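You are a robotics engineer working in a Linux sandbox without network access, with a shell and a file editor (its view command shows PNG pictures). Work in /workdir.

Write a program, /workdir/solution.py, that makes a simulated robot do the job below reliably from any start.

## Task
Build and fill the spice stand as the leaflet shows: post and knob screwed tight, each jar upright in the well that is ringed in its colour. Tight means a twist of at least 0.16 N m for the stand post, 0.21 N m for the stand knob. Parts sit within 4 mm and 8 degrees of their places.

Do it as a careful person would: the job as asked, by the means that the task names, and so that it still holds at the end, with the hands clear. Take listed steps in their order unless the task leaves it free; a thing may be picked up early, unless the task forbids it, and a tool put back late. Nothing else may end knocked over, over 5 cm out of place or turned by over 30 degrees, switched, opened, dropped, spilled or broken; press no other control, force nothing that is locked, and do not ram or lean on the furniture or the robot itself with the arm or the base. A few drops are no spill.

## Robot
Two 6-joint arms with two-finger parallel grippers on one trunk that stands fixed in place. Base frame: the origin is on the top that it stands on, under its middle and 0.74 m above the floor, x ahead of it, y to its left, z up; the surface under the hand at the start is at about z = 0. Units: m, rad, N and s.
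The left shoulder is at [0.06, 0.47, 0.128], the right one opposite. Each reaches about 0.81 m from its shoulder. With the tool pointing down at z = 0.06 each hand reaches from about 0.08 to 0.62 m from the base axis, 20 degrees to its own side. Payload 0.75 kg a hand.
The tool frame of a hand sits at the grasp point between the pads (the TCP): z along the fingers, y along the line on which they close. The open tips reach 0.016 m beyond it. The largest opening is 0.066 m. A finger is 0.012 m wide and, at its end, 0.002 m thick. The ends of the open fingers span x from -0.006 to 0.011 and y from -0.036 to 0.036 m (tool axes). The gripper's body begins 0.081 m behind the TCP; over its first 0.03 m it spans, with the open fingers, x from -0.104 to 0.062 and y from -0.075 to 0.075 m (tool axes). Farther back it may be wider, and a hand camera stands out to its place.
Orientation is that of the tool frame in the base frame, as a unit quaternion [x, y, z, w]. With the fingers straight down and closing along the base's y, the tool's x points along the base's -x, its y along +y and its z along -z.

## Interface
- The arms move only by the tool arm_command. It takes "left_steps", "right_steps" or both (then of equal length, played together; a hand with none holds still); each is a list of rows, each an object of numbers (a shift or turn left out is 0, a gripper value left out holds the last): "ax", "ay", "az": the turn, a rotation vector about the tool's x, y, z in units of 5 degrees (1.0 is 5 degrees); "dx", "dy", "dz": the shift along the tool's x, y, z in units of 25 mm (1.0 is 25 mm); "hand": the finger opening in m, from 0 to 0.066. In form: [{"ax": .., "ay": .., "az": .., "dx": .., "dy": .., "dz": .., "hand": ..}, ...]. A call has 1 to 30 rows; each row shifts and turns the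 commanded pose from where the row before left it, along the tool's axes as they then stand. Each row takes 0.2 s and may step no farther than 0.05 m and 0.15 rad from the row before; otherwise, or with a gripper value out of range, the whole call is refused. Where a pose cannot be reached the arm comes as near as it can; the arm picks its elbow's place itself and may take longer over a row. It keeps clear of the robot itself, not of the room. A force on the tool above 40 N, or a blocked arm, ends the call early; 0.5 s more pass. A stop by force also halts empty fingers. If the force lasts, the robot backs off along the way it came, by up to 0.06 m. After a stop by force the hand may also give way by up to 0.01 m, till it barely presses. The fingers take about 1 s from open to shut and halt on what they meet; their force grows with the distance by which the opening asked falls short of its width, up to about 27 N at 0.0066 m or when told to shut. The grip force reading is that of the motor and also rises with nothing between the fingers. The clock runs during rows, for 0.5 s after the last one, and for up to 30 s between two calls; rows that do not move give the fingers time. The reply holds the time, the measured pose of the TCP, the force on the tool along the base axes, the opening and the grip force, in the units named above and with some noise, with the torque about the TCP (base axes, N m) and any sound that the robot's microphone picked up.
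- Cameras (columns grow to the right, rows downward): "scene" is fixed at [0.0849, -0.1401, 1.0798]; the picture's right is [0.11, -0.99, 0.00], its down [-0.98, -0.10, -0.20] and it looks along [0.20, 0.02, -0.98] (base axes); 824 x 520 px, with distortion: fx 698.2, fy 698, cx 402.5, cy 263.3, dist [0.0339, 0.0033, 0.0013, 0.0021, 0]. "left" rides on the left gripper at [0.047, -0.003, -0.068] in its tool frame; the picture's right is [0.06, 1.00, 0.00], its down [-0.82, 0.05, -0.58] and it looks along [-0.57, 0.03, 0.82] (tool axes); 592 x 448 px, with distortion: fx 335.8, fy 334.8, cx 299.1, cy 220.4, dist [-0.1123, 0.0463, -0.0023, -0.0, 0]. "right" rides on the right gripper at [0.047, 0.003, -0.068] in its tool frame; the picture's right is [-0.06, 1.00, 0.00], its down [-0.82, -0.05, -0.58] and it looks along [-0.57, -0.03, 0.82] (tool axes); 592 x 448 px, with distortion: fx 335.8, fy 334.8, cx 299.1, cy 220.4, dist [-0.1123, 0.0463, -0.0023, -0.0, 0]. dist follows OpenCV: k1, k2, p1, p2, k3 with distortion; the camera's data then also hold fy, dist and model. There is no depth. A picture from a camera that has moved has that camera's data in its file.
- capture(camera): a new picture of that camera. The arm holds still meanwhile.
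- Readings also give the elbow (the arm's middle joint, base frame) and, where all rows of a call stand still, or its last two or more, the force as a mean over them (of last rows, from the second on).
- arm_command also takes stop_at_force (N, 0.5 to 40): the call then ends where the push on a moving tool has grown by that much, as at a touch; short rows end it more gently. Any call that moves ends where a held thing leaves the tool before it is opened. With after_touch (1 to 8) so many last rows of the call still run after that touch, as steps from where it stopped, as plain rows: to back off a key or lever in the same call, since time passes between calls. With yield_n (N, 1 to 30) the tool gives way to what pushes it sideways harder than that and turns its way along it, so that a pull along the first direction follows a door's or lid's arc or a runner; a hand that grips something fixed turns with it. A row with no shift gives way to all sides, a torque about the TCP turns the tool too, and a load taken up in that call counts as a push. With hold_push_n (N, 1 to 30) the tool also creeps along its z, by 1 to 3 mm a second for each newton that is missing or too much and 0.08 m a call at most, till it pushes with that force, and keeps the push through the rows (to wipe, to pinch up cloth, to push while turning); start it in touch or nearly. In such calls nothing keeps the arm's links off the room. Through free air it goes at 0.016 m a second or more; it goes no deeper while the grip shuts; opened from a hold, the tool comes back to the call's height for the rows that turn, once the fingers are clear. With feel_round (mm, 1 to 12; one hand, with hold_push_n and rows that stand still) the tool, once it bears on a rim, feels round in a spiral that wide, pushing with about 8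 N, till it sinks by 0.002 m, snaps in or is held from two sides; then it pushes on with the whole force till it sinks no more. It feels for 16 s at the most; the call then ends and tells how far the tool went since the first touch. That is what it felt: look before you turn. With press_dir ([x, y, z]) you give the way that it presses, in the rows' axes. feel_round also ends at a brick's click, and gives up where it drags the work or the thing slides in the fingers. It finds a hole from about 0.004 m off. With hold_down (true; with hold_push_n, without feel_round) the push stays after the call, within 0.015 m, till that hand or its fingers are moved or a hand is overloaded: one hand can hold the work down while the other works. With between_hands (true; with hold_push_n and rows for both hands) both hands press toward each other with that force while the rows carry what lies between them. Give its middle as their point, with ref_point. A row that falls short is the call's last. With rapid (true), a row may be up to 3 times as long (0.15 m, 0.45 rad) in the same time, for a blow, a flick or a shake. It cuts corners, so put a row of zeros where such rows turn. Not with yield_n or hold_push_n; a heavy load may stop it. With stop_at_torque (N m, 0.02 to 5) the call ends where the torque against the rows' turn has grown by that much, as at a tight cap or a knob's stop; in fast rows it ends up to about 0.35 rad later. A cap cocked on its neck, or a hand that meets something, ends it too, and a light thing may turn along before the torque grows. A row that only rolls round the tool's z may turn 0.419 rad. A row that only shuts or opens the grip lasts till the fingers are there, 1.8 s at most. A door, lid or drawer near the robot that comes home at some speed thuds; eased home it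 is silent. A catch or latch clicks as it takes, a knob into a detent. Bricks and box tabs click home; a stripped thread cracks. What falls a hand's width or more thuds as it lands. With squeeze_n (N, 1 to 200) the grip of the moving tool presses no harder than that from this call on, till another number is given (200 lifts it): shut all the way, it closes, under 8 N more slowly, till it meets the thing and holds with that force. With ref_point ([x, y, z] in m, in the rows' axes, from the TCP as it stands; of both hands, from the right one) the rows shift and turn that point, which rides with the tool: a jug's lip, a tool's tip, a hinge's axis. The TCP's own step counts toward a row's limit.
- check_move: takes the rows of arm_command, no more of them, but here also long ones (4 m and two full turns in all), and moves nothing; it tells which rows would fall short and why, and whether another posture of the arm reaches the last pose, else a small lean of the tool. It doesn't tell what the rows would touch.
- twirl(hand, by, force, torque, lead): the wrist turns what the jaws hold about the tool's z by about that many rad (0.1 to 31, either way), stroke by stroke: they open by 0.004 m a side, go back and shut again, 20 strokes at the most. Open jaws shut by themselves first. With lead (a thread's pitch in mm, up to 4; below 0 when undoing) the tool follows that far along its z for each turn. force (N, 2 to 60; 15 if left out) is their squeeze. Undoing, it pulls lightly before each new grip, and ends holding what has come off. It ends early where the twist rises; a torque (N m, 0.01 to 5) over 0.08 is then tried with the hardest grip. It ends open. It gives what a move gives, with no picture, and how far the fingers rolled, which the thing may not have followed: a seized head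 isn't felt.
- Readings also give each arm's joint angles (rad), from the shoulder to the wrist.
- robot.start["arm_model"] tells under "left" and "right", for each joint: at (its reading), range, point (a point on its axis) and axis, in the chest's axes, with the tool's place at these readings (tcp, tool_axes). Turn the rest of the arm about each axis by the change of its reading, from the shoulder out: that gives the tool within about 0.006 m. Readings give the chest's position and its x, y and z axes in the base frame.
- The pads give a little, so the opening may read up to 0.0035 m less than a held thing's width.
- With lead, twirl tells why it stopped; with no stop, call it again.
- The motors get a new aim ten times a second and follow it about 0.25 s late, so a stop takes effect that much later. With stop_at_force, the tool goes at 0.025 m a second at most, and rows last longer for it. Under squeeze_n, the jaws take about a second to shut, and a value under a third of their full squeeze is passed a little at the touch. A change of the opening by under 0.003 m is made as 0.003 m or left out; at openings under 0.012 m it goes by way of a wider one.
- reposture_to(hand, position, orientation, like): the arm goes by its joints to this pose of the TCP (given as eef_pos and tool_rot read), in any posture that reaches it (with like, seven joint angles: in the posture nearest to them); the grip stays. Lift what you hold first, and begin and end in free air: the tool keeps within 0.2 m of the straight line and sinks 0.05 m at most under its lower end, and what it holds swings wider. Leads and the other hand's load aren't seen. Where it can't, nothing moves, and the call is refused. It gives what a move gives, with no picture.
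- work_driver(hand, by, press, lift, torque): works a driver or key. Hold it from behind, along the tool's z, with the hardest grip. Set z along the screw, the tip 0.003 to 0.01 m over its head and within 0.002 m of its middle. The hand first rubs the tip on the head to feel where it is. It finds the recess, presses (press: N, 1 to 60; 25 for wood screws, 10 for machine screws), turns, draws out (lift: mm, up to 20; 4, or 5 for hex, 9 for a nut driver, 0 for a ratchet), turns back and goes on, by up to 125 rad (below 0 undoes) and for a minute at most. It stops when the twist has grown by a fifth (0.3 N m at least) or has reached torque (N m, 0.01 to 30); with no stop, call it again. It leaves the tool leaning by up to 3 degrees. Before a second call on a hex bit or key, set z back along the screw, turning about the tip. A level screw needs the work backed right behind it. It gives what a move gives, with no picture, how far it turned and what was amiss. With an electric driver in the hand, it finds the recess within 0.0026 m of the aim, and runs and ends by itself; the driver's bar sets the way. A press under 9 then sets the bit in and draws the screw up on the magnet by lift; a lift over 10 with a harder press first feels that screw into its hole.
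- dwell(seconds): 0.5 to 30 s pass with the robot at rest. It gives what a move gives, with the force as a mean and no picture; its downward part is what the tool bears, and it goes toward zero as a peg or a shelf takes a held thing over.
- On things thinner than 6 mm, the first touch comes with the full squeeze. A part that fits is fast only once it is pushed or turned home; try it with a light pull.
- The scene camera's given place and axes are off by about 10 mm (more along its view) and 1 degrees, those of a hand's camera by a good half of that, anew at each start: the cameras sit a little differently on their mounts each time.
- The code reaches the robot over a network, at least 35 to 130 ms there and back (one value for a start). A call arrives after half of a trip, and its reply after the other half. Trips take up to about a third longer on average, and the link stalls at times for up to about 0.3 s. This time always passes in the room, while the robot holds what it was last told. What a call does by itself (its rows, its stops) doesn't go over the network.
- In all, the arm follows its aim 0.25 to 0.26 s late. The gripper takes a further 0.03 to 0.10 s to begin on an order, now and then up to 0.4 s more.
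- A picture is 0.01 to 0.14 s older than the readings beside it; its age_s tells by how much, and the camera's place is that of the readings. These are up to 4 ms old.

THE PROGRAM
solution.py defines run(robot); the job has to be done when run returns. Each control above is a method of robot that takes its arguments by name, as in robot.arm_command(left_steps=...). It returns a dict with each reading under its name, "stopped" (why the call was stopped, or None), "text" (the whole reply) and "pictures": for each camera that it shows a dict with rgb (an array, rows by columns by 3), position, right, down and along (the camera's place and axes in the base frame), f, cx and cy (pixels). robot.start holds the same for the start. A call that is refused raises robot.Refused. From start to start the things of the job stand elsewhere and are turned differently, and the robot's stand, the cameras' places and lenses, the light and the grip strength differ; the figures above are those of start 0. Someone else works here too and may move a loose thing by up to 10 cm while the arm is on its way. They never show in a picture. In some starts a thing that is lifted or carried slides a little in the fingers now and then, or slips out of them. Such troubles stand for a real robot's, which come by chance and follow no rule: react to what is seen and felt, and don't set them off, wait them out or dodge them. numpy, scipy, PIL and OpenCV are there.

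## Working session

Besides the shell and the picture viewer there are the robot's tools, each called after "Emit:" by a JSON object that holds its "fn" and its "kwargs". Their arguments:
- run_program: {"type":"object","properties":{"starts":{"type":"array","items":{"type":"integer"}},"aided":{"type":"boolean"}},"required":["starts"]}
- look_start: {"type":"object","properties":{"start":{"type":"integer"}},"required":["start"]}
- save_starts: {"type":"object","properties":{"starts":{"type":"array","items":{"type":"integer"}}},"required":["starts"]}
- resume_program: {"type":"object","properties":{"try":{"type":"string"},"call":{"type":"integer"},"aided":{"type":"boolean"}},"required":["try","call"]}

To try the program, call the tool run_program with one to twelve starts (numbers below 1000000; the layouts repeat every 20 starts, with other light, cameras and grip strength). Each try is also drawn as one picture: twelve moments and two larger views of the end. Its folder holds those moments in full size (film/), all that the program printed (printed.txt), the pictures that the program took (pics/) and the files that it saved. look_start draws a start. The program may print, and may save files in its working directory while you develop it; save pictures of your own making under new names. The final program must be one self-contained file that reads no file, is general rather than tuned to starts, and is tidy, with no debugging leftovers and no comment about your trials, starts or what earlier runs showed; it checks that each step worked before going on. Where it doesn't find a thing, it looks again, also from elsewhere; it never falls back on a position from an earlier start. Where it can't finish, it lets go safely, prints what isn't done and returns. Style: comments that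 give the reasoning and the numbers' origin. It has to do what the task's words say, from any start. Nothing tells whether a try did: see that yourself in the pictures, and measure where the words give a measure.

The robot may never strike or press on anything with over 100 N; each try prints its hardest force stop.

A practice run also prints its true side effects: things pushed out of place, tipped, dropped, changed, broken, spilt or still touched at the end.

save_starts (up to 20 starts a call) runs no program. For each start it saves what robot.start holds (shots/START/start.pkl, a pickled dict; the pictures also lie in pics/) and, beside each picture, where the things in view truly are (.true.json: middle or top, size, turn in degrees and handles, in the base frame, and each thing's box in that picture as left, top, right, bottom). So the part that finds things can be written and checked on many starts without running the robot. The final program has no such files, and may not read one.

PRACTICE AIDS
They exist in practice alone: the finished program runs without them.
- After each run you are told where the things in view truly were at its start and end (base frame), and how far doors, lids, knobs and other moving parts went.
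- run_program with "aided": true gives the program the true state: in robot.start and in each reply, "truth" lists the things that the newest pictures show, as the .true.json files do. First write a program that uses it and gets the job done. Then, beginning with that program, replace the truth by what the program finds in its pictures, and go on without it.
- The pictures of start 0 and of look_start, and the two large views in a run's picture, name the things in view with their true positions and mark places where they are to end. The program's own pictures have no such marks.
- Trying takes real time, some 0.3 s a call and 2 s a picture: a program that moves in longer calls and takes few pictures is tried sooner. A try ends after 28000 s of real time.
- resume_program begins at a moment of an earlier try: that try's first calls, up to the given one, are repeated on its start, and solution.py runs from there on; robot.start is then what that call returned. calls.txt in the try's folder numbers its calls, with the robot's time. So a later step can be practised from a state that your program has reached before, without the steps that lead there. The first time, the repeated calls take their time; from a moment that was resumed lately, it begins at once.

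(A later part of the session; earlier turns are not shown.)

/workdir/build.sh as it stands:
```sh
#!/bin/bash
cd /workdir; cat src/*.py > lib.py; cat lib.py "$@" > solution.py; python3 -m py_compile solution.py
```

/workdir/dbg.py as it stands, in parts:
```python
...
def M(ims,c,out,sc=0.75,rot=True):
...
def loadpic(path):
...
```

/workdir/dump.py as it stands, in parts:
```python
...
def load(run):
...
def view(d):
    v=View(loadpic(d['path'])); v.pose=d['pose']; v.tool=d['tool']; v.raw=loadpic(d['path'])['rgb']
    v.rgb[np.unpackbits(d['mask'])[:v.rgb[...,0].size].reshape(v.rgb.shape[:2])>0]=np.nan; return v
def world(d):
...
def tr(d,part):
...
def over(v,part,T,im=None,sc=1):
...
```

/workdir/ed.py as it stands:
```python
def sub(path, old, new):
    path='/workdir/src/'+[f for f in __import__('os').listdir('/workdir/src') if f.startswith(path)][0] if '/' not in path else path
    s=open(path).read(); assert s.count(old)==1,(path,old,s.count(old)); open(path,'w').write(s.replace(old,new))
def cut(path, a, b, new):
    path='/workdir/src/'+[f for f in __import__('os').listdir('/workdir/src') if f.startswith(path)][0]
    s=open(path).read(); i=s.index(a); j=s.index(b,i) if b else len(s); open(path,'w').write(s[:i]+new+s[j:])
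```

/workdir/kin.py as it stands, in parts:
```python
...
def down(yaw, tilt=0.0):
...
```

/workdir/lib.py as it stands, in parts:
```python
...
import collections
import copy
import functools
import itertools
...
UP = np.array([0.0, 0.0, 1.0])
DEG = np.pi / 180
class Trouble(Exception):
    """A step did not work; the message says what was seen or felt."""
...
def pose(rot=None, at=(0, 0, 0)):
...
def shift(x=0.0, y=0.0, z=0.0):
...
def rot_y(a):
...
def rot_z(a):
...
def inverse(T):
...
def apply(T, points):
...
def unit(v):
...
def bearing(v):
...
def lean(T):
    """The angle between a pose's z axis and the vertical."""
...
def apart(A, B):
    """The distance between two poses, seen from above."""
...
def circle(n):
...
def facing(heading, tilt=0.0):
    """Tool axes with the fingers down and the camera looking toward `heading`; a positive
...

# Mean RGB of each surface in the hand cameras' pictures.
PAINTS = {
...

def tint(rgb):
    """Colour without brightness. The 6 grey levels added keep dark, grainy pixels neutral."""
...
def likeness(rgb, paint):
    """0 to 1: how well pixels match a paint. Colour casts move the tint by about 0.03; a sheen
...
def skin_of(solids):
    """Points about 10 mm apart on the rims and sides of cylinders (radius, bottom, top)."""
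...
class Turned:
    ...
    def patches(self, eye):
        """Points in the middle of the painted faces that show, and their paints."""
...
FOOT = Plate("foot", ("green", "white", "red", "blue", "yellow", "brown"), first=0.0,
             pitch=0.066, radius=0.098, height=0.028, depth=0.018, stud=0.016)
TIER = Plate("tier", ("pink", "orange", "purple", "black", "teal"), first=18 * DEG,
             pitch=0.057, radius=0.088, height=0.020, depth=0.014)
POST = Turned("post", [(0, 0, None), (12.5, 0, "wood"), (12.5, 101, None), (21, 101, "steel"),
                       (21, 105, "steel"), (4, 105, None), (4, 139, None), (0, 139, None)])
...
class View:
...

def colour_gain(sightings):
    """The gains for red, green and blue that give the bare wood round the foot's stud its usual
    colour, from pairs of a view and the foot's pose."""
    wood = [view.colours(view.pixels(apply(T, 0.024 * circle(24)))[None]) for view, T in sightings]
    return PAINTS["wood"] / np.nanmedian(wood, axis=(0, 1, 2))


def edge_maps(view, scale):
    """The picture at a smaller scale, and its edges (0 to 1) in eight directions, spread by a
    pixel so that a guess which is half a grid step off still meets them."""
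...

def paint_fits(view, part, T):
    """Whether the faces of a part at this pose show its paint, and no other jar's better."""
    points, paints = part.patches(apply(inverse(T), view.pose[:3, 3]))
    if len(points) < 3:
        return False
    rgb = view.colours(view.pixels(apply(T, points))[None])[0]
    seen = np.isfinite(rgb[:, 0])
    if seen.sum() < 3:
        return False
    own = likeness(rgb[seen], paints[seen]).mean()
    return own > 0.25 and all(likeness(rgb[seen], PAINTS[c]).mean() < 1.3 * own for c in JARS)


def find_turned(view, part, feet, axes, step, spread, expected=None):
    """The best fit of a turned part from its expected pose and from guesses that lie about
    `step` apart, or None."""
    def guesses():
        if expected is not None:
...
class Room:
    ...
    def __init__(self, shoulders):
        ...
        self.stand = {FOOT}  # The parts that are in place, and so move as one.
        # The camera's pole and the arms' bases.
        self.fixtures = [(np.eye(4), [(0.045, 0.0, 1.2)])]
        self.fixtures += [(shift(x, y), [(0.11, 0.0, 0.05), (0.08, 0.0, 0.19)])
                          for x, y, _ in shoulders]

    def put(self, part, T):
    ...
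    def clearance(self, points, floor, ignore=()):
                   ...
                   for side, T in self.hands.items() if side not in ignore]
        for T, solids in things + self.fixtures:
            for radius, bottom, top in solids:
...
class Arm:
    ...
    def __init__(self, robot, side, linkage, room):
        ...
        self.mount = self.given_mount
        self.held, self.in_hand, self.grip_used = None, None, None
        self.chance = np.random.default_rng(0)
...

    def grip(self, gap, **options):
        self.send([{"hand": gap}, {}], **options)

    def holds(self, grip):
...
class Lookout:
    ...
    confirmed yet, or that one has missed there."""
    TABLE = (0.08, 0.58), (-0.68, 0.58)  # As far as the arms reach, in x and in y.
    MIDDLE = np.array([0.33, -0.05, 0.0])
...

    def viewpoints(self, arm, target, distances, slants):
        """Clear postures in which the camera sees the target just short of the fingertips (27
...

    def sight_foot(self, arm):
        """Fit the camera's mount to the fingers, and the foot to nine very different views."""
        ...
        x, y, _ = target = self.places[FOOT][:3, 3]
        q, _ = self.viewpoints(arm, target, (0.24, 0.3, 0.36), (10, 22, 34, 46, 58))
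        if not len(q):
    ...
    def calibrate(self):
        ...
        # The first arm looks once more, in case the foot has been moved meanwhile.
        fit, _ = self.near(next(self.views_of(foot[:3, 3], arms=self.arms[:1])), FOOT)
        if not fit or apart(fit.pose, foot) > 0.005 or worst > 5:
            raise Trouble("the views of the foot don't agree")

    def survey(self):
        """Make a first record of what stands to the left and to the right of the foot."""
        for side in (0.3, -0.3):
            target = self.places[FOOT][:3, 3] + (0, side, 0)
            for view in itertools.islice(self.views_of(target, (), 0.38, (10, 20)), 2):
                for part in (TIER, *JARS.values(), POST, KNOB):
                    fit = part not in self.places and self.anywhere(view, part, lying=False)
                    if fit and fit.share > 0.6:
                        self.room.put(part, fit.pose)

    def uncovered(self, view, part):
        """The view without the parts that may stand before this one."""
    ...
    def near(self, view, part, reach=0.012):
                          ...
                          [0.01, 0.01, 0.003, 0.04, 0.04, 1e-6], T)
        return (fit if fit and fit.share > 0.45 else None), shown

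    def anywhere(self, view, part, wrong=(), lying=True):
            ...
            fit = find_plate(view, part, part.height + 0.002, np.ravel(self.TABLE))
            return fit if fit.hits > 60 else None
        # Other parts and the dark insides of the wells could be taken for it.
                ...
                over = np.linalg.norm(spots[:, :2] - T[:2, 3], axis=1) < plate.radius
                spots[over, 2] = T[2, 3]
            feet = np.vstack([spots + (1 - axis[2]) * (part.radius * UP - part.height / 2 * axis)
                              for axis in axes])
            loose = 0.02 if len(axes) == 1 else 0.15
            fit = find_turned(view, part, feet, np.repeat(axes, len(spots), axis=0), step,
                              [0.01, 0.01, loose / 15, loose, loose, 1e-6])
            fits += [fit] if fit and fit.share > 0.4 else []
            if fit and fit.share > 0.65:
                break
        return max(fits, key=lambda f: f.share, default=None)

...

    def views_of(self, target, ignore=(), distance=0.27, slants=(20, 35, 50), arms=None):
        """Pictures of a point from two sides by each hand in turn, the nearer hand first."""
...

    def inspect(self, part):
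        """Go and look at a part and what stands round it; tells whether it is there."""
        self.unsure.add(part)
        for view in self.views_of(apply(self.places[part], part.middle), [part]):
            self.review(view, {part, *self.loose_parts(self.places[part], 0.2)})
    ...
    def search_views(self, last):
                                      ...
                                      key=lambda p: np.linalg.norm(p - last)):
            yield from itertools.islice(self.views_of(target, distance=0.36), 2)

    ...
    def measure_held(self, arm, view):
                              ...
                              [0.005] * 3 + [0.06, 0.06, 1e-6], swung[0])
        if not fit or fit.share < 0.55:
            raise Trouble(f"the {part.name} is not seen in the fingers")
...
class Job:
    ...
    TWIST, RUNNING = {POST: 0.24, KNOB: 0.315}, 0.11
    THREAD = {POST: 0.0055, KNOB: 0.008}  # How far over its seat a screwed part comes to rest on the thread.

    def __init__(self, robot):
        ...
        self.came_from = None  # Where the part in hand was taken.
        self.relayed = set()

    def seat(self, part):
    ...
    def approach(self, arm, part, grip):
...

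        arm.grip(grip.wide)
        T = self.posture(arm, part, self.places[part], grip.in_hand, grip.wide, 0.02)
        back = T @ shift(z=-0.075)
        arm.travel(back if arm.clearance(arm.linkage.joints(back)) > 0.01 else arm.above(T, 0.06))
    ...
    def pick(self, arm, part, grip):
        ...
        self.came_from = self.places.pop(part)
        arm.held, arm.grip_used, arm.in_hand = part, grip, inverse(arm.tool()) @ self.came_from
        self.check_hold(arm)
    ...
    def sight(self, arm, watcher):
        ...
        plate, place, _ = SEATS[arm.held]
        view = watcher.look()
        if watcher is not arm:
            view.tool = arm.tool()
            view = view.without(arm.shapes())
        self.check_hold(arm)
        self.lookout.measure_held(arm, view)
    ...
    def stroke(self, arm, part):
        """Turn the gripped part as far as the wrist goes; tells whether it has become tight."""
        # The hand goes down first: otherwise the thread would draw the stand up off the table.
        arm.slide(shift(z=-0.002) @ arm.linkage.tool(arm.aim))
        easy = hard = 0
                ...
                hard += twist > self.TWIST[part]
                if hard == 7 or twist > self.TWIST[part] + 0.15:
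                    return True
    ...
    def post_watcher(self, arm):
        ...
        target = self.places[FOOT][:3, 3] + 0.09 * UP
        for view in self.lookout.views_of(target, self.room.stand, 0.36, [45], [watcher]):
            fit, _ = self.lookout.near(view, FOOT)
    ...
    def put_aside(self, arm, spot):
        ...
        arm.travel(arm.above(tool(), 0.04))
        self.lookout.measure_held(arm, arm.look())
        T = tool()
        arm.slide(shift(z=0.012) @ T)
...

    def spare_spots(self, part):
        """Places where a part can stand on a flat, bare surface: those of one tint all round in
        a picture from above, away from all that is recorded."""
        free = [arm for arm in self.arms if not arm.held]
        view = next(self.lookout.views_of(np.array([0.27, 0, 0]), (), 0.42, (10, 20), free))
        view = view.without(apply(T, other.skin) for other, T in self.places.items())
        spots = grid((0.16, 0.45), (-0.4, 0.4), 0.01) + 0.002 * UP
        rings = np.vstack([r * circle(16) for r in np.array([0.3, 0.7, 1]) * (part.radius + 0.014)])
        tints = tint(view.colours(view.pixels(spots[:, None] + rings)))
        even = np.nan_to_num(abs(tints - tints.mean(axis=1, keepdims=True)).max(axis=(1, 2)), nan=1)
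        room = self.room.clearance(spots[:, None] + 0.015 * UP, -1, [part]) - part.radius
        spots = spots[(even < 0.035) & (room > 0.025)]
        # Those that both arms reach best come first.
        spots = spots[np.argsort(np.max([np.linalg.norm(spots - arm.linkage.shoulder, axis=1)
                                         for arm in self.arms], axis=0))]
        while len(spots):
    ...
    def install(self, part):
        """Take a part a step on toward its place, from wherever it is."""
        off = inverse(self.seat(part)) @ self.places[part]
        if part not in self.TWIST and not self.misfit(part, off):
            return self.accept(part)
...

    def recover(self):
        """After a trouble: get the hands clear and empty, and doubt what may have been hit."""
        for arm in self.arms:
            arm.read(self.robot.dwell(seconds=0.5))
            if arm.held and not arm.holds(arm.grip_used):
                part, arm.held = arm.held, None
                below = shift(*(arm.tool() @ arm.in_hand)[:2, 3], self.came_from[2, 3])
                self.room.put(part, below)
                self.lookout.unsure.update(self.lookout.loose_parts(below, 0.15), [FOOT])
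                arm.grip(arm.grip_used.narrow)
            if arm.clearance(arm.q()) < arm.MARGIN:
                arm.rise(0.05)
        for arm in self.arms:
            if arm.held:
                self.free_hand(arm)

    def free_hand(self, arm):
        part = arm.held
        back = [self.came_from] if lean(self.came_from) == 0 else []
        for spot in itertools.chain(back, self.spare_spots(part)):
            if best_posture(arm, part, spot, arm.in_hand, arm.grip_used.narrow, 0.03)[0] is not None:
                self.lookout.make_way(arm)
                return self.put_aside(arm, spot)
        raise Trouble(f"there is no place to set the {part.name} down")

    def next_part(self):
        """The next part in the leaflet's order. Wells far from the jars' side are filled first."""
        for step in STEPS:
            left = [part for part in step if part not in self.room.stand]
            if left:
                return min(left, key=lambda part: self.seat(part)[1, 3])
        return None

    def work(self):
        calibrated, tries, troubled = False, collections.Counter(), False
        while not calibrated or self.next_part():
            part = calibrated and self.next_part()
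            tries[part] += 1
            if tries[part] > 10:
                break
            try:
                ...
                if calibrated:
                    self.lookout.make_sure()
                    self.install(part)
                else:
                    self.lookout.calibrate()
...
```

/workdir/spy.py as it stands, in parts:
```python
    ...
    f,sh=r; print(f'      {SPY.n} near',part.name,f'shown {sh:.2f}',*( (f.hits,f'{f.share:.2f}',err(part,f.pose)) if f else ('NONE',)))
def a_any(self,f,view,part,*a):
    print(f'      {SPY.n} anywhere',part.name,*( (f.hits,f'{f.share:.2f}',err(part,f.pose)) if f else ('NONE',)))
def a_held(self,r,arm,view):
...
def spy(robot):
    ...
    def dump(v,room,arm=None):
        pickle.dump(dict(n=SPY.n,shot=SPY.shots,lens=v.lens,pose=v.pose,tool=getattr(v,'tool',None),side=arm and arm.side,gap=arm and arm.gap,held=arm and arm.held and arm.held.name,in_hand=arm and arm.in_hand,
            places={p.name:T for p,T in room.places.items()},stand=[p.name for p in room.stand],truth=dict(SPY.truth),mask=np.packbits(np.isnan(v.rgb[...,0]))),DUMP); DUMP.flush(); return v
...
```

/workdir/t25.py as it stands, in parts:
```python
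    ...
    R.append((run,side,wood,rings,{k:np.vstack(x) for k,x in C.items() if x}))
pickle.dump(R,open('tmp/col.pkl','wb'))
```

```bash
cd /workdir && cp lib.py tmp/lib_old.py && python3 - <<'E'
from ed import *
cut('b_','# Mean RGB of each','def tint','''# Mean RGB of each surface in the hand cameras' pictures, scaled so that the foot's white ring
# has the value of "ring".
PAINTS = {
    "green": (53, 93, 50), "white": (165, 160, 150), "red": (142, 43, 37),
    "blue": (45, 67, 116), "yellow": (165, 138, 38), "brown": (90, 65, 46),
    "pink": (155, 95, 108), "orange": (168, 86, 37), "purple": (78, 52, 101),
    "black": (46, 45, 43), "teal": (37, 105, 103), "wood": (134, 102, 62),
    "ring": (188, 181, 169), "steel": (112, 111, 108), "finger": (32, 30, 27),
    "gloss": (57, 48, 39),  # The knob's black sides, which mirror the wood round them.
}


''')
cut('c_','def colour_gain','def edge_maps','''def colour_gain(sightings):
    """The gains for red, green and blue that undo a camera's brightness and cast, from pairs of
    a view and the foot's pose."""
    ring = FOOT.wells["white"] + 0.0258 * circle(24)
    seen = [view.colours(view.pixels(apply(T, ring))[None]) for view, T in sightings]
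    return PAINTS["ring"] / np.nanmedian(seen, axis=(0, 1, 2))


''')
cut('c_','def paint_fits','def find_turned','''def paint_fits(view, part, T):
    """Whether the faces of a part at this pose show its paint, and no other jar's better. From
    under 0.15 m the hand shades a part too much for that comparison."""
    eye = apply(inverse(T), view.pose[:3, 3])
    points, paints = part.patches(eye)
    if len(points) < 3:
        return False
    rgb = view.colours(view.pixels(apply(T, points))[None])[0]
    seen = np.isfinite(rgb[:, 0])
    if seen.sum() < 3:
        return False
    own = likeness(rgb[seen], paints[seen]).mean()
    rivals = JARS if np.linalg.norm(eye - part.middle) > 0.15 else ()
    return own > 0.2 and all(likeness(rgb[seen], PAINTS[c]).mean() < 1.3 * own for c in rivals)


''')
sub('g_','if not fit or fit.share < 0.55:','if not fit or fit.share < 0.45:')
sub('g_','TABLE = (0.08, 0.58), (-0.68, 0.58)  # As far as the arms reach, in x and in y.','TABLE = (0.08, 0.50), (-0.68, 0.56)  # As far as the hands can work, in x and in y.')
cut('g_','    def survey(self):','    def uncovered','''    def survey(self):
        """Make a first record of what stands to the left and to the right of the foot."""
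        views = [view for side in (0.3, -0.3) for view in itertools.islice(
            self.views_of(self.places[FOOT][:3, 3] + (0, side, 0), 0.36, 15), 2)]
        for part in (TIER, *JARS.values(), POST, KNOB):
            fits = [self.anywhere(view, part, lying=False) for view in views]
            if any(fits):
                self.room.put(part, max(filter(None, fits), key=lambda fit: fit.score).pose)

''')
sub('g_','return fit if fit.hits > 60 else None','return fit if fit.hits > 80 and fit.share > 0.7 else None')
sub('g_','''            fits += [fit] if fit and fit.share > 0.4 else []
            if fit and fit.share > 0.65:
                break
        return max(fits, key=lambda f: f.share, default=None)''','''            fits += [fit] if fit and fit.share > 0.55 and fit.hits > 50 else []
            if fits and fit.share > 0.7:
                break
        return max(fits, key=lambda f: f.score, default=None)''')
sub('g_','''            if fits and fit.share > 0.7:''','''            if fits and fits[0].share > 0.7:''')
sub('g_','return (fit if fit and fit.share > 0.45 else None), shown','return (fit if fit and fit.share > 0.5 else None), shown')
cut('g_','    def viewpoints','    def sight_foot','''    def viewpoints(self, arm, target, distances):
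        """Clear postures in which the camera sees the target just short of the fingertips (27
        degrees from the tool's axis), and the ways from the target to the camera."""
        outward, tools = bearing(target - arm.linkage.shoulder), []
        for turn, slant, distance in itertools.product(range(-150, 151, 25), range(10, 60, 12),
                                                       distances):
            axes = facing(outward + turn * DEG, (slant - 27) * DEG)
            eye = target + distance * rot_z(outward + turn * DEG) @ rot_y(-slant * DEG) @ UP
            tools.append(pose(axes, eye - axes @ arm.mount[:3, 3]))
        q = np.array([arm.linkage.joints(T) for T in tools])
        # The fingers stay above the post's height, in case a part stands where none is recorded.
        clear = (arm.clearance(q) > 0.04) & (np.array(tools)[:, 2, 3] > 0.17)
        return q[clear], (np.array(tools) @ arm.mount)[clear, :3, 3] - target

''')
sub('g_','self.viewpoints(arm, target, (0.24, 0.3, 0.36), (10, 22, 34, 46, 58))','self.viewpoints(arm, target, (0.24, 0.3, 0.36))')
cut('g_','    def views_of','    def inspect','''    def views_of(self, target, distance=0.27, slant=30, ignore=(), arms=None):
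        """Pictures of a point from two sides by each hand in turn, the nearer hand first, from
        about this distance and this many degrees off the vertical."""
        for arm in arms or sorted(self.arms, key=lambda a: abs(target - a.linkage.shoulder)[1]):
            self.make_way(arm)
            q, rays = self.viewpoints(arm, target, distance * np.array([0.85, 1, 1.25]))
            if len(q):
                sight = target + np.linspace(0.02, 0.6, 20)[:, None] * rays[:, None]
                cost = ((self.room.clearance(sight, -1, (arm.side, *ignore)) < 0.01)
                        + 2 * abs(np.linalg.norm(rays, axis=1) / distance - 1)
                        + abs(np.arccos(unit(rays)[:, 2]) - slant * DEG)
                        + 0.3 * arm.sweep(q, arm.q()) + 0.1 * abs(q[:, 5]))
                for _ in range(2):
                    best = q[cost.argmin()]
                    cost += 2 * (arm.sweep(q, best) < 0.15)
                    arm.travel(arm.linkage.tool(best))
                    yield self.look(arm)

    def look(self, arm):
        """A picture by one hand, with the other arm and the arms' bases blotted out."""
        shapes = [shape for other in self.arms if other is not arm for shape in other.shapes()]
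        return arm.look().without(shapes + [apply(T, skin_of(solids)) for T, solids in self.room.bases])

''')
sub('g_','self.views_of(apply(self.places[part], part.middle), [part])','self.views_of(apply(self.places[part], part.middle), ignore=[part])')
sub('g_','self.views_of(target, distance=0.36), 2)','self.views_of(target, 0.36, 20), 2)')
sub('g_','''        fit, _ = self.near(next(self.views_of(foot[:3, 3], arms=self.arms[:1])), FOOT)
        if not fit or apart(fit.pose, foot) > 0.005 or worst > 5:
''','''        fits = (self.near(view, FOOT)[0] for view in self.views_of(foot[:3, 3], arms=self.arms[:1]))
        if worst > 5 or not any(fit and apart(fit.pose, foot) < 0.005 for fit in fits):
''')
sub('e_','''        # The camera's pole and the arms' bases.
        self.fixtures = [(np.eye(4), [(0.045, 0.0, 1.2)])]
        self.fixtures += [(shift(x, y), [(0.11, 0.0, 0.05), (0.08, 0.0, 0.19)])
                          for x, y, _ in shoulders]
''','''        self.bases = [(shift(x, y), [(0.11, 0.0, 0.05), (0.08, 0.0, 0.19)])
                      for x, y, _ in shoulders]
        self.trunk = np.eye(4), [(0.045, 0.0, 1.2)]
''')
sub('e_','things + self.fixtures','things + self.bases + [self.trunk]')
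sub('i_','self.lookout.views_of(target, self.room.stand, 0.36, [45], [watcher])','self.lookout.views_of(target, 0.36, 46, self.room.stand, [watcher])')
cut('i_','    def spare_spots','        # Those that both arms','''    def spare_spots(self, part):
        """Places where a part can stand on a flat, bare surface: those that a picture shows in
        one tint all round, away from all that is recorded."""
        spots = grid((0.16, 0.45), (-0.4, 0.4), 0.01) + 0.002 * UP
        rings = np.vstack([r * circle(16) for r in np.array([0.3, 0.7, 1]) * (part.radius + 0.014)])
        bare = np.zeros(len(spots), bool)
        for arm in [arm for arm in self.arms if not arm.held]:
            target = np.array([0.25, 0.2 * arm.linkage.shoulder[1], 0])
            for view in itertools.islice(self.lookout.views_of(target, 0.36, 15, arms=[arm]), 1):
                view = view.without(apply(T, other.skin) for other, T in self.places.items())
                tints = tint(view.colours(view.pixels(spots[:, None] + rings)))
                bare |= abs(tints - tints.mean(axis=1, keepdims=True)).max(axis=(1, 2)) < 0.035
        room = self.room.clearance(spots[:, None] + 0.015 * UP, -1, [part]) - part.radius
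        spots = spots[bare & (room > 0.025)]
''')
sub('i_','''        view = watcher.look()
        if watcher is not arm:
            view.tool = arm.tool()
            view = view.without(arm.shapes())
''','''        view = self.lookout.look(watcher)
        if watcher is not arm:
            view.tool = arm.tool()
''')
sub('i_','''        view = watcher.look()
        return self.check_seat(view if watcher is arm else view.without(arm.shapes()), part)
''','''        return self.check_seat(self.lookout.look(watcher), part)
''')
# screwing
sub('i_','''        # The hand goes down first: otherwise the thread would draw the stand up off the table.
        arm.slide(shift(z=-0.002) @ arm.linkage.tool(arm.aim))''','''        arm.slide(shift(z=-self.PRESS[part]) @ arm.linkage.tool(arm.aim))''')
sub('i_','''    THREAD = {POST: 0.0055, KNOB: 0.008}  # How far over its seat a screwed part comes to rest on the thread.
''','''    # How far over its seat a screwed part comes to rest on its thread.
    THREAD = {POST: 0.0055, KNOB: 0.008}
    # The hand's aim sinks by this much for a stroke. The arm's give turns that into a push of
    # 2 N per mm, which keeps the stand on the table; a harder one lets the knob drag the tier.
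    PRESS = {POST: 0.0045, KNOB: 0.002}
''')
sub('i_','if hard == 7 or twist > self.TWIST[part] + 0.15:','if hard == 5 or twist > self.TWIST[part] + 0.1:')
sub('/workdir/spy.py','gap=arm and arm.gap,','gap=arm and arm.gap,gain=arm.gain,')
sub('/workdir/spy.py','def a_any(self,f,view,part,*a):\n    print(','def a_any(self,f,view,part,*a):\n    if f or len(a): print(')
sub('/workdir/dump.py',"v=View(loadpic(d['path']));","v=View(loadpic(d['path']),d.get('gain',1.0));")
E
./build.sh spy.py
cat > t26.py <<'E'
# regression of the fits on stored views: python3 t26.py OLD|NEW
import sys
if sys.argv[1]=='OLD':
    import importlib.util; sp=importlib.util.spec_from_file_location('lib','tmp/lib_old.py'); m=importlib.util.module_from_spec(sp); sp.loader.exec_module(m); sys.modules['lib']=m
from dump import *
R={(r[0],r[1]):r for r in pickle.load(open('tmp/col.pkl','rb'))}
S=collections.defaultdict(list)
for run in sorted({k[0] for k in R if k[0].startswith('022')}):
    D=load(run)
    for d in list(D.values())[::2]:
        r=R.get((run,d['side']))
        if not r or 'foot' not in d['places'] or d['n']<50: continue
        d['gain']=PAINTS['wood']/r[2] if sys.argv[1]=='OLD' else PAINTS['ring']/r[3]['white']
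        v=view(d); L,a=world(d)
        if a.held and a.held is not TIER:
            try: s=L.measure_held(a,v).share
            except Trouble: s=0
            S['held '+a.held.name].append(s)
        for p,T in list(L.places.items()):
            t=tr(d,p)
            if t and np.linalg.norm(np.array(t['centre'][:2])-T[:2,3])<0.014 and (isinstance(p,Plate) or np.linalg.norm(T[:3,3]-v.pose[:3,3])<(0.15 if p in L.room.stand else 0.33)):
                if isinstance(p,Plate) or p not in L.room.stand or p in (POST,KNOB):
                    f,sh=L.near(v,p,0.008)
                    if sh>0.4: S['near '+p.name].append(f.share if f else 0)
for k in sorted(S): a=np.array(S[k]); print(k.replace(' jar',''),len(a),'fail',(a==0).sum(),np.percentile(a[a>0],[0,10,50]).round(2) if a.any() else '')
E
(python3 t26.py OLD > tmp/a.txt & python3 t26.py NEW > tmp/b.txt; wait); paste tmp/a.txt tmp/b.txt | expand -t 50
```

```text
held black 10 fail 0 [0.8  0.85 0.93]             held black 10 fail 0 [0.91 0.91 0.96]
held blue 10 fail 0 [0.67 0.75 0.9 ]              held blue 10 fail 0 [0.92 0.94 0.95]
held brown 11 fail 0 [0.85 0.85 0.89]             held brown 11 fail 0 [0.85 0.85 0.89]
held green 12 fail 0 [0.83 0.86 0.9 ]             held green 12 fail 0 [0.86 0.87 0.91]
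held knob 11 fail 0 [0.85 0.86 0.88]              held knob 11 fail 0 [0.85 0.88 0.88]
held orange 17 fail 0 [0.84 0.86 0.93]            held orange 17 fail 0 [0.86 0.87 0.94]
held pink 11 fail 0 [0.78 0.86 0.93]              held pink 11 fail 0 [0.8  0.87 0.93]
held post 14 fail 0 [0.72 0.77 0.82]              held post 14 fail 0 [0.72 0.75 0.81]
held purple 19 fail 5 [0.59 0.6  0.86]            held purple 19 fail 0 [0.67 0.75 0.91]
held red 14 fail 0 [0.63 0.66 0.84]               held red 14 fail 0 [0.65 0.67 0.86]
held teal 13 fail 0 [0.86 0.89 0.93]              held teal 13 fail 0 [0.9  0.91 0.94]
held white 15 fail 0 [0.61 0.69 0.82]             held white 15 fail 0 [0.61 0.68 0.82]
held yellow 12 fail 0 [0.8  0.85 0.92]            held yellow 12 fail 0 [0.84 0.87 0.92]
near black 51 fail 0 [0.65 0.78 0.88]             near black 51 fail 0 [0.76 0.8  0.88]
near blue 42 fail 0 [0.71 0.73 0.8 ]              near blue 42 fail 0 [0.75 0.79 0.85]
near brown 15 fail 0 [0.71 0.75 0.88]             near brown 15 fail 0 [0.73 0.75 0.89]
near foot 108 fail 9 [0.62 0.88 0.99]             near foot 108 fail 6 [0.6  0.9  0.99]
near green 23 fail 0 [0.64 0.74 0.82]             near green 23 fail 0 [0.74 0.78 0.85]
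near knob 75 fail 0 [0.5  0.79 0.85]              near knob 75 fail 1 [0.62 0.76 0.85]
near orange 38 fail 0 [0.7  0.8  0.87]            near orange 38 fail 0 [0.68 0.8  0.87]
near pink 52 fail 0 [0.67 0.75 0.86]              near pink 52 fail 0 [0.7  0.8  0.88]
near post 69 fail 0 [0.63 0.71 0.77]              near post 69 fail 0 [0.63 0.71 0.76]
near purple 50 fail 0 [0.59 0.73 0.84]            near purple 50 fail 0 [0.77 0.83 0.89]
near red 36 fail 0 [0.69 0.75 0.82]               near red 36 fail 0 [0.73 0.76 0.83]
near teal 40 fail 0 [0.72 0.79 0.85]              near teal 40 fail 0 [0.73 0.81 0.86]
near tier 116 fail 27 [0.61 0.95 0.99]            near tier 116 fail 26 [0.6  0.95 0.99]
near white 38 fail 0 [0.71 0.77 0.87]             near white 38 fail 0 [0.66 0.76 0.87]
near yellow 20 fail 0 [0.69 0.79 0.86]            near yellow 20 fail 0 [0.63 0.81 0.88]
```

```bash
cd /workdir && cat > t27.py <<'E'
from dump import *
R={(r[0],r[1]):r for r in pickle.load(open('tmp/col.pkl','rb'))}
ims=[]
for run in ('022_start100','022_start102','022_start108'):
    D=load(run)
    for d in list(D.values())[::2]:
        r=R.get((run,d['side']))
        if not r or 'tier' not in d['places'] or d['n']<50: continue
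        d['gain']=PAINTS['ring']/r[3]['white']; v=view(d); L,a=world(d)
        for p in (FOOT,TIER):
            T=L.places[p]; t=tr(d,p)
            if np.linalg.norm(np.array(t['centre'][:2])-T[:2,3])<0.014:
                f,sh=L.near(v,p,0.008)
                if sh>0.3 and not f:
                    print(run,d['n'],p.name,round(sh,2),np.linalg.norm(T[:3,3]-v.pose[:3,3]).round(2),d['held']); ims.append(over(L.uncovered(v,p),p,T))
M(ims[::max(1,len(ims)//8)][:8],4,'v.png',0.7)
E
python3 t27.py | head -40
```

```text
022_start100 363 tier 0.73 0.86 None
022_start100 434 tier 0.78 0.47 yellow jar
022_start100 490 tier 0.35 0.51 None
022_start102 65 tier 0.76 0.94 None
022_start102 245 foot 0.4 0.42 None
022_start102 296 tier 0.73 0.43 yellow jar
022_start102 301 tier 0.95 0.44 None
022_start102 338 tier 0.31 0.47 blue jar
022_start102 343 tier 0.42 0.48 None
022_start108 64 foot 0.94 0.62 None
022_start108 64 tier 0.87 0.94 None
022_start108 182 tier 1.0 0.69 None
022_start108 251 foot 0.54 0.44 None
022_start108 270 foot 0.63 0.63 None
022_start108 270 tier 0.53 0.94 None
022_start108 275 foot 0.58 0.47 None
022_start108 336 tier 0.53 0.43 yellow jar
022_start108 342 tier 0.53 0.43 yellow jar
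022_start108 346 tier 0.55 0.43 yellow jar
022_start108 350 tier 0.38 0.43 yellow jar
022_start108 374 tier 0.37 0.45 red jar
022_start108 391 tier 0.81 0.46 None
022_start108 405 tier 0.4 0.47 blue jar
022_start108 409 tier 0.32 0.46 blue jar
022_start108 415 tier 0.92 0.66 None
```

View /workdir/v.png

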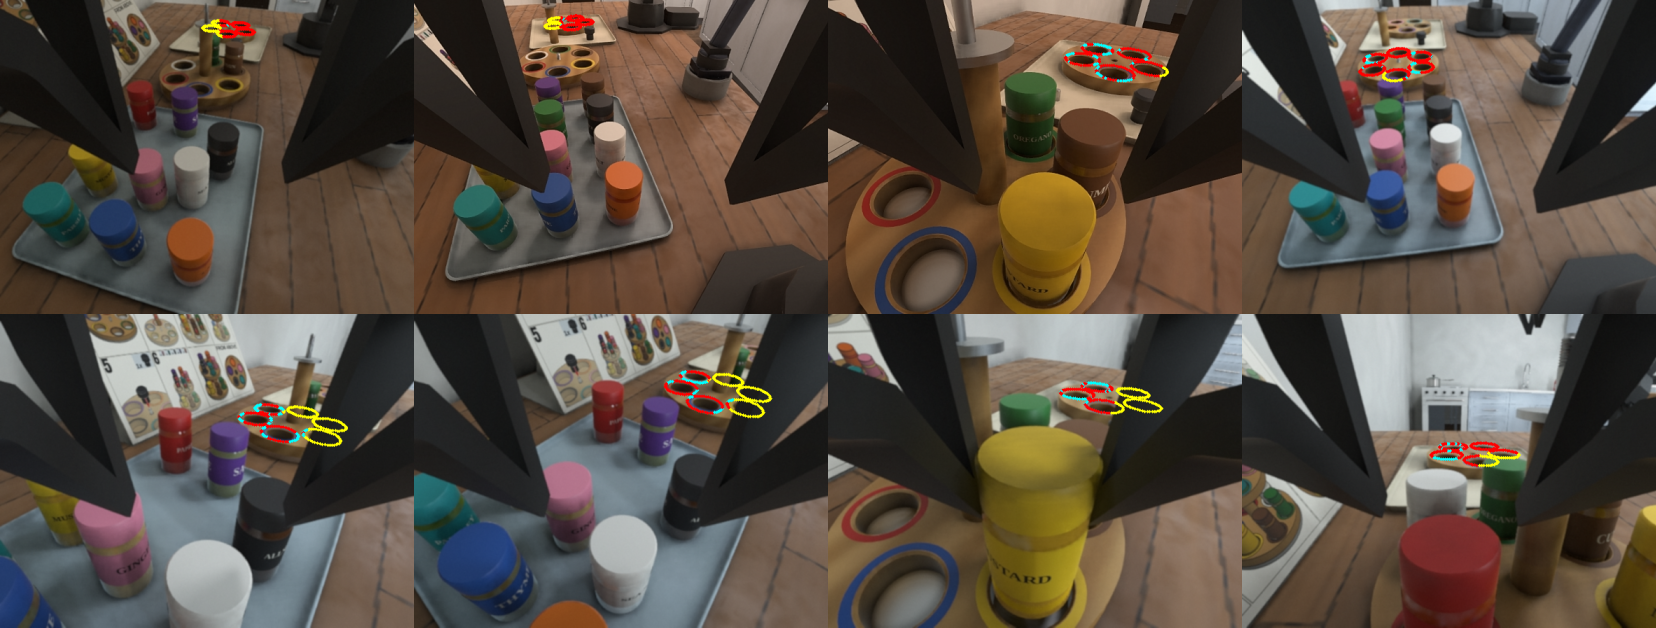

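```bash
cd /workdir && python3 - <<'E'
from ed import *
cut('i_','    def recover(self):',None,'''    def recover(self):
        """After a trouble: get the hands clear and empty, and doubt what may have been hit."""
        for arm in self.arms:
            arm.read(self.robot.dwell(seconds=0.5))
            if arm.held and not arm.holds(arm.grip_used):
                part, arm.held = arm.held, None
                below = shift(*(arm.tool() @ arm.in_hand)[:2, 3], self.came_from[2, 3])
                self.room.put(part, below)
                self.lookout.unsure.update(self.lookout.loose_parts(below, 0.15), [FOOT])
            if arm.shut and not arm.held:
                arm.grip(arm.grip_used.narrow)
            if arm.clearance(arm.q()) < arm.MARGIN:
                arm.rise(0.05)
        for arm in self.arms:
            if arm.held:
                self.free_hand(arm)

    def free_hand(self, arm):
        part = arm.held
        back = [self.came_from] if lean(self.came_from) == 0 else []
        for spot in itertools.chain(back, self.spare_spots(part)):
            self.lookout.make_way(arm)
            tool, _ = best_posture(arm, part, spot, arm.in_hand, arm.grip_used.narrow, 0.03)
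            if tool is not None:
                return self.put_aside(arm, spot)
        raise Trouble(f"there is no place to set the {part.name} down")

    def attempt(self, step, *arguments):
        """Try a step, after clearing up the last trouble; tells whether it went well."""
        try:
            if self.troubled:
                self.recover()
                self.troubled = False
            step(*arguments)
        except (Trouble, self.robot.Refused) as trouble:
            print("Trouble:", trouble)
            self.troubled = True
        return not self.troubled

    def next_part(self):
        """The next part in the leaflet's order. Wells far from the jars' side are filled first,
        and a jar that gives trouble waits till the others have made room."""
        for step in STEPS:
            left = [part for part in step if part not in self.room.stand]
            if left:
                return min(left, key=lambda part: (self.tries[part] // 4, self.seat(part)[1, 3]))
        return None

    def check_stand(self):
        """Look at the whole stand from the sides; what is out of place is no longer counted."""
        unseen = set(SEATS)
        for view in self.lookout.views_of(self.places[FOOT][:3, 3] + 0.1 * UP, 0.3, 58,
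                                          self.room.stand):
            foot, _ = self.lookout.near(view, FOOT)
            ...

    def work(self):
        ready = any(self.attempt(self.lookout.prepare) for _ in range(4))
        while ready and self.next_part() and self.tries[self.next_part()] < 12:
            part = self.next_part()
            self.tries[part] += 1
            self.attempt(self.install, part)
        any(self.attempt(self.lookout.make_way) for _ in range(4))
        undone = set(SEATS) - self.room.stand
        print("Not in place: " + names(undone) if undone else "The stand is built and filled.")


def run(robot):
    Job(robot).work()
''')
cut('i_','    def check_stand','    def work(self)','')
sub('i_','''        self.relayed = set()
''','''        self.relayed, self.tries, self.troubled = set(), collections.Counter(), False
''')
sub('i_','''        off = inverse(self.seat(part)) @ self.places[part]
        if part not in self.TWIST and not''','''        self.lookout.make_sure()
        off = inverse(self.seat(part)) @ self.places[part]
        if part not in self.TWIST and not''')
sub('i_','''        self.lookout.measure_held(arm, arm.look())
        T = tool()''','''        with contextlib.suppress(Trouble):  # The last measurement will do for setting it down.
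            self.lookout.measure_held(arm, arm.look())
        self.check_hold(arm)
        T = tool()''')
sub('a_','import copy\n','import contextlib\nimport copy\n')
sub('i_','''        arm.grip(grip.wide)
        T = self.posture''','''        arm.grip(grip.wide)
        arm.grip_used = grip
        T = self.posture''')
sub('i_','arm.held, arm.grip_used, arm.in_hand = part, grip, inverse(arm.tool()) @ self.came_from','arm.held, arm.in_hand = part, inverse(arm.tool()) @ self.came_from')
sub('f_','''    def grip(self, gap, **options):
        self.send([{"hand": gap}, {}], **options)
''','''    def grip(self, gap):
        self.shut = gap == 0
        self.send([{"hand": gap}, {}])
''')
sub('f_','self.held, self.in_hand, self.grip_used = None, None, None','self.held, self.in_hand, self.grip_used, self.shut = None, None, None, False')
sub('g_','''    def uncovered(''','''    def prepare(self):
        self.calibrate()
        self.survey()

    def uncovered(''')
sub('g_','''                spots[over, 2] = T[2, 3]
''','''                spots[over, 2] = T[2, 3]
                if len(axes) == 1:
                    spots = np.vstack([spots, apply(T, list(plate.wells.values())) - plate.depth * UP])
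''')
E
./build.sh spy.py
```

```text
(no output)
```

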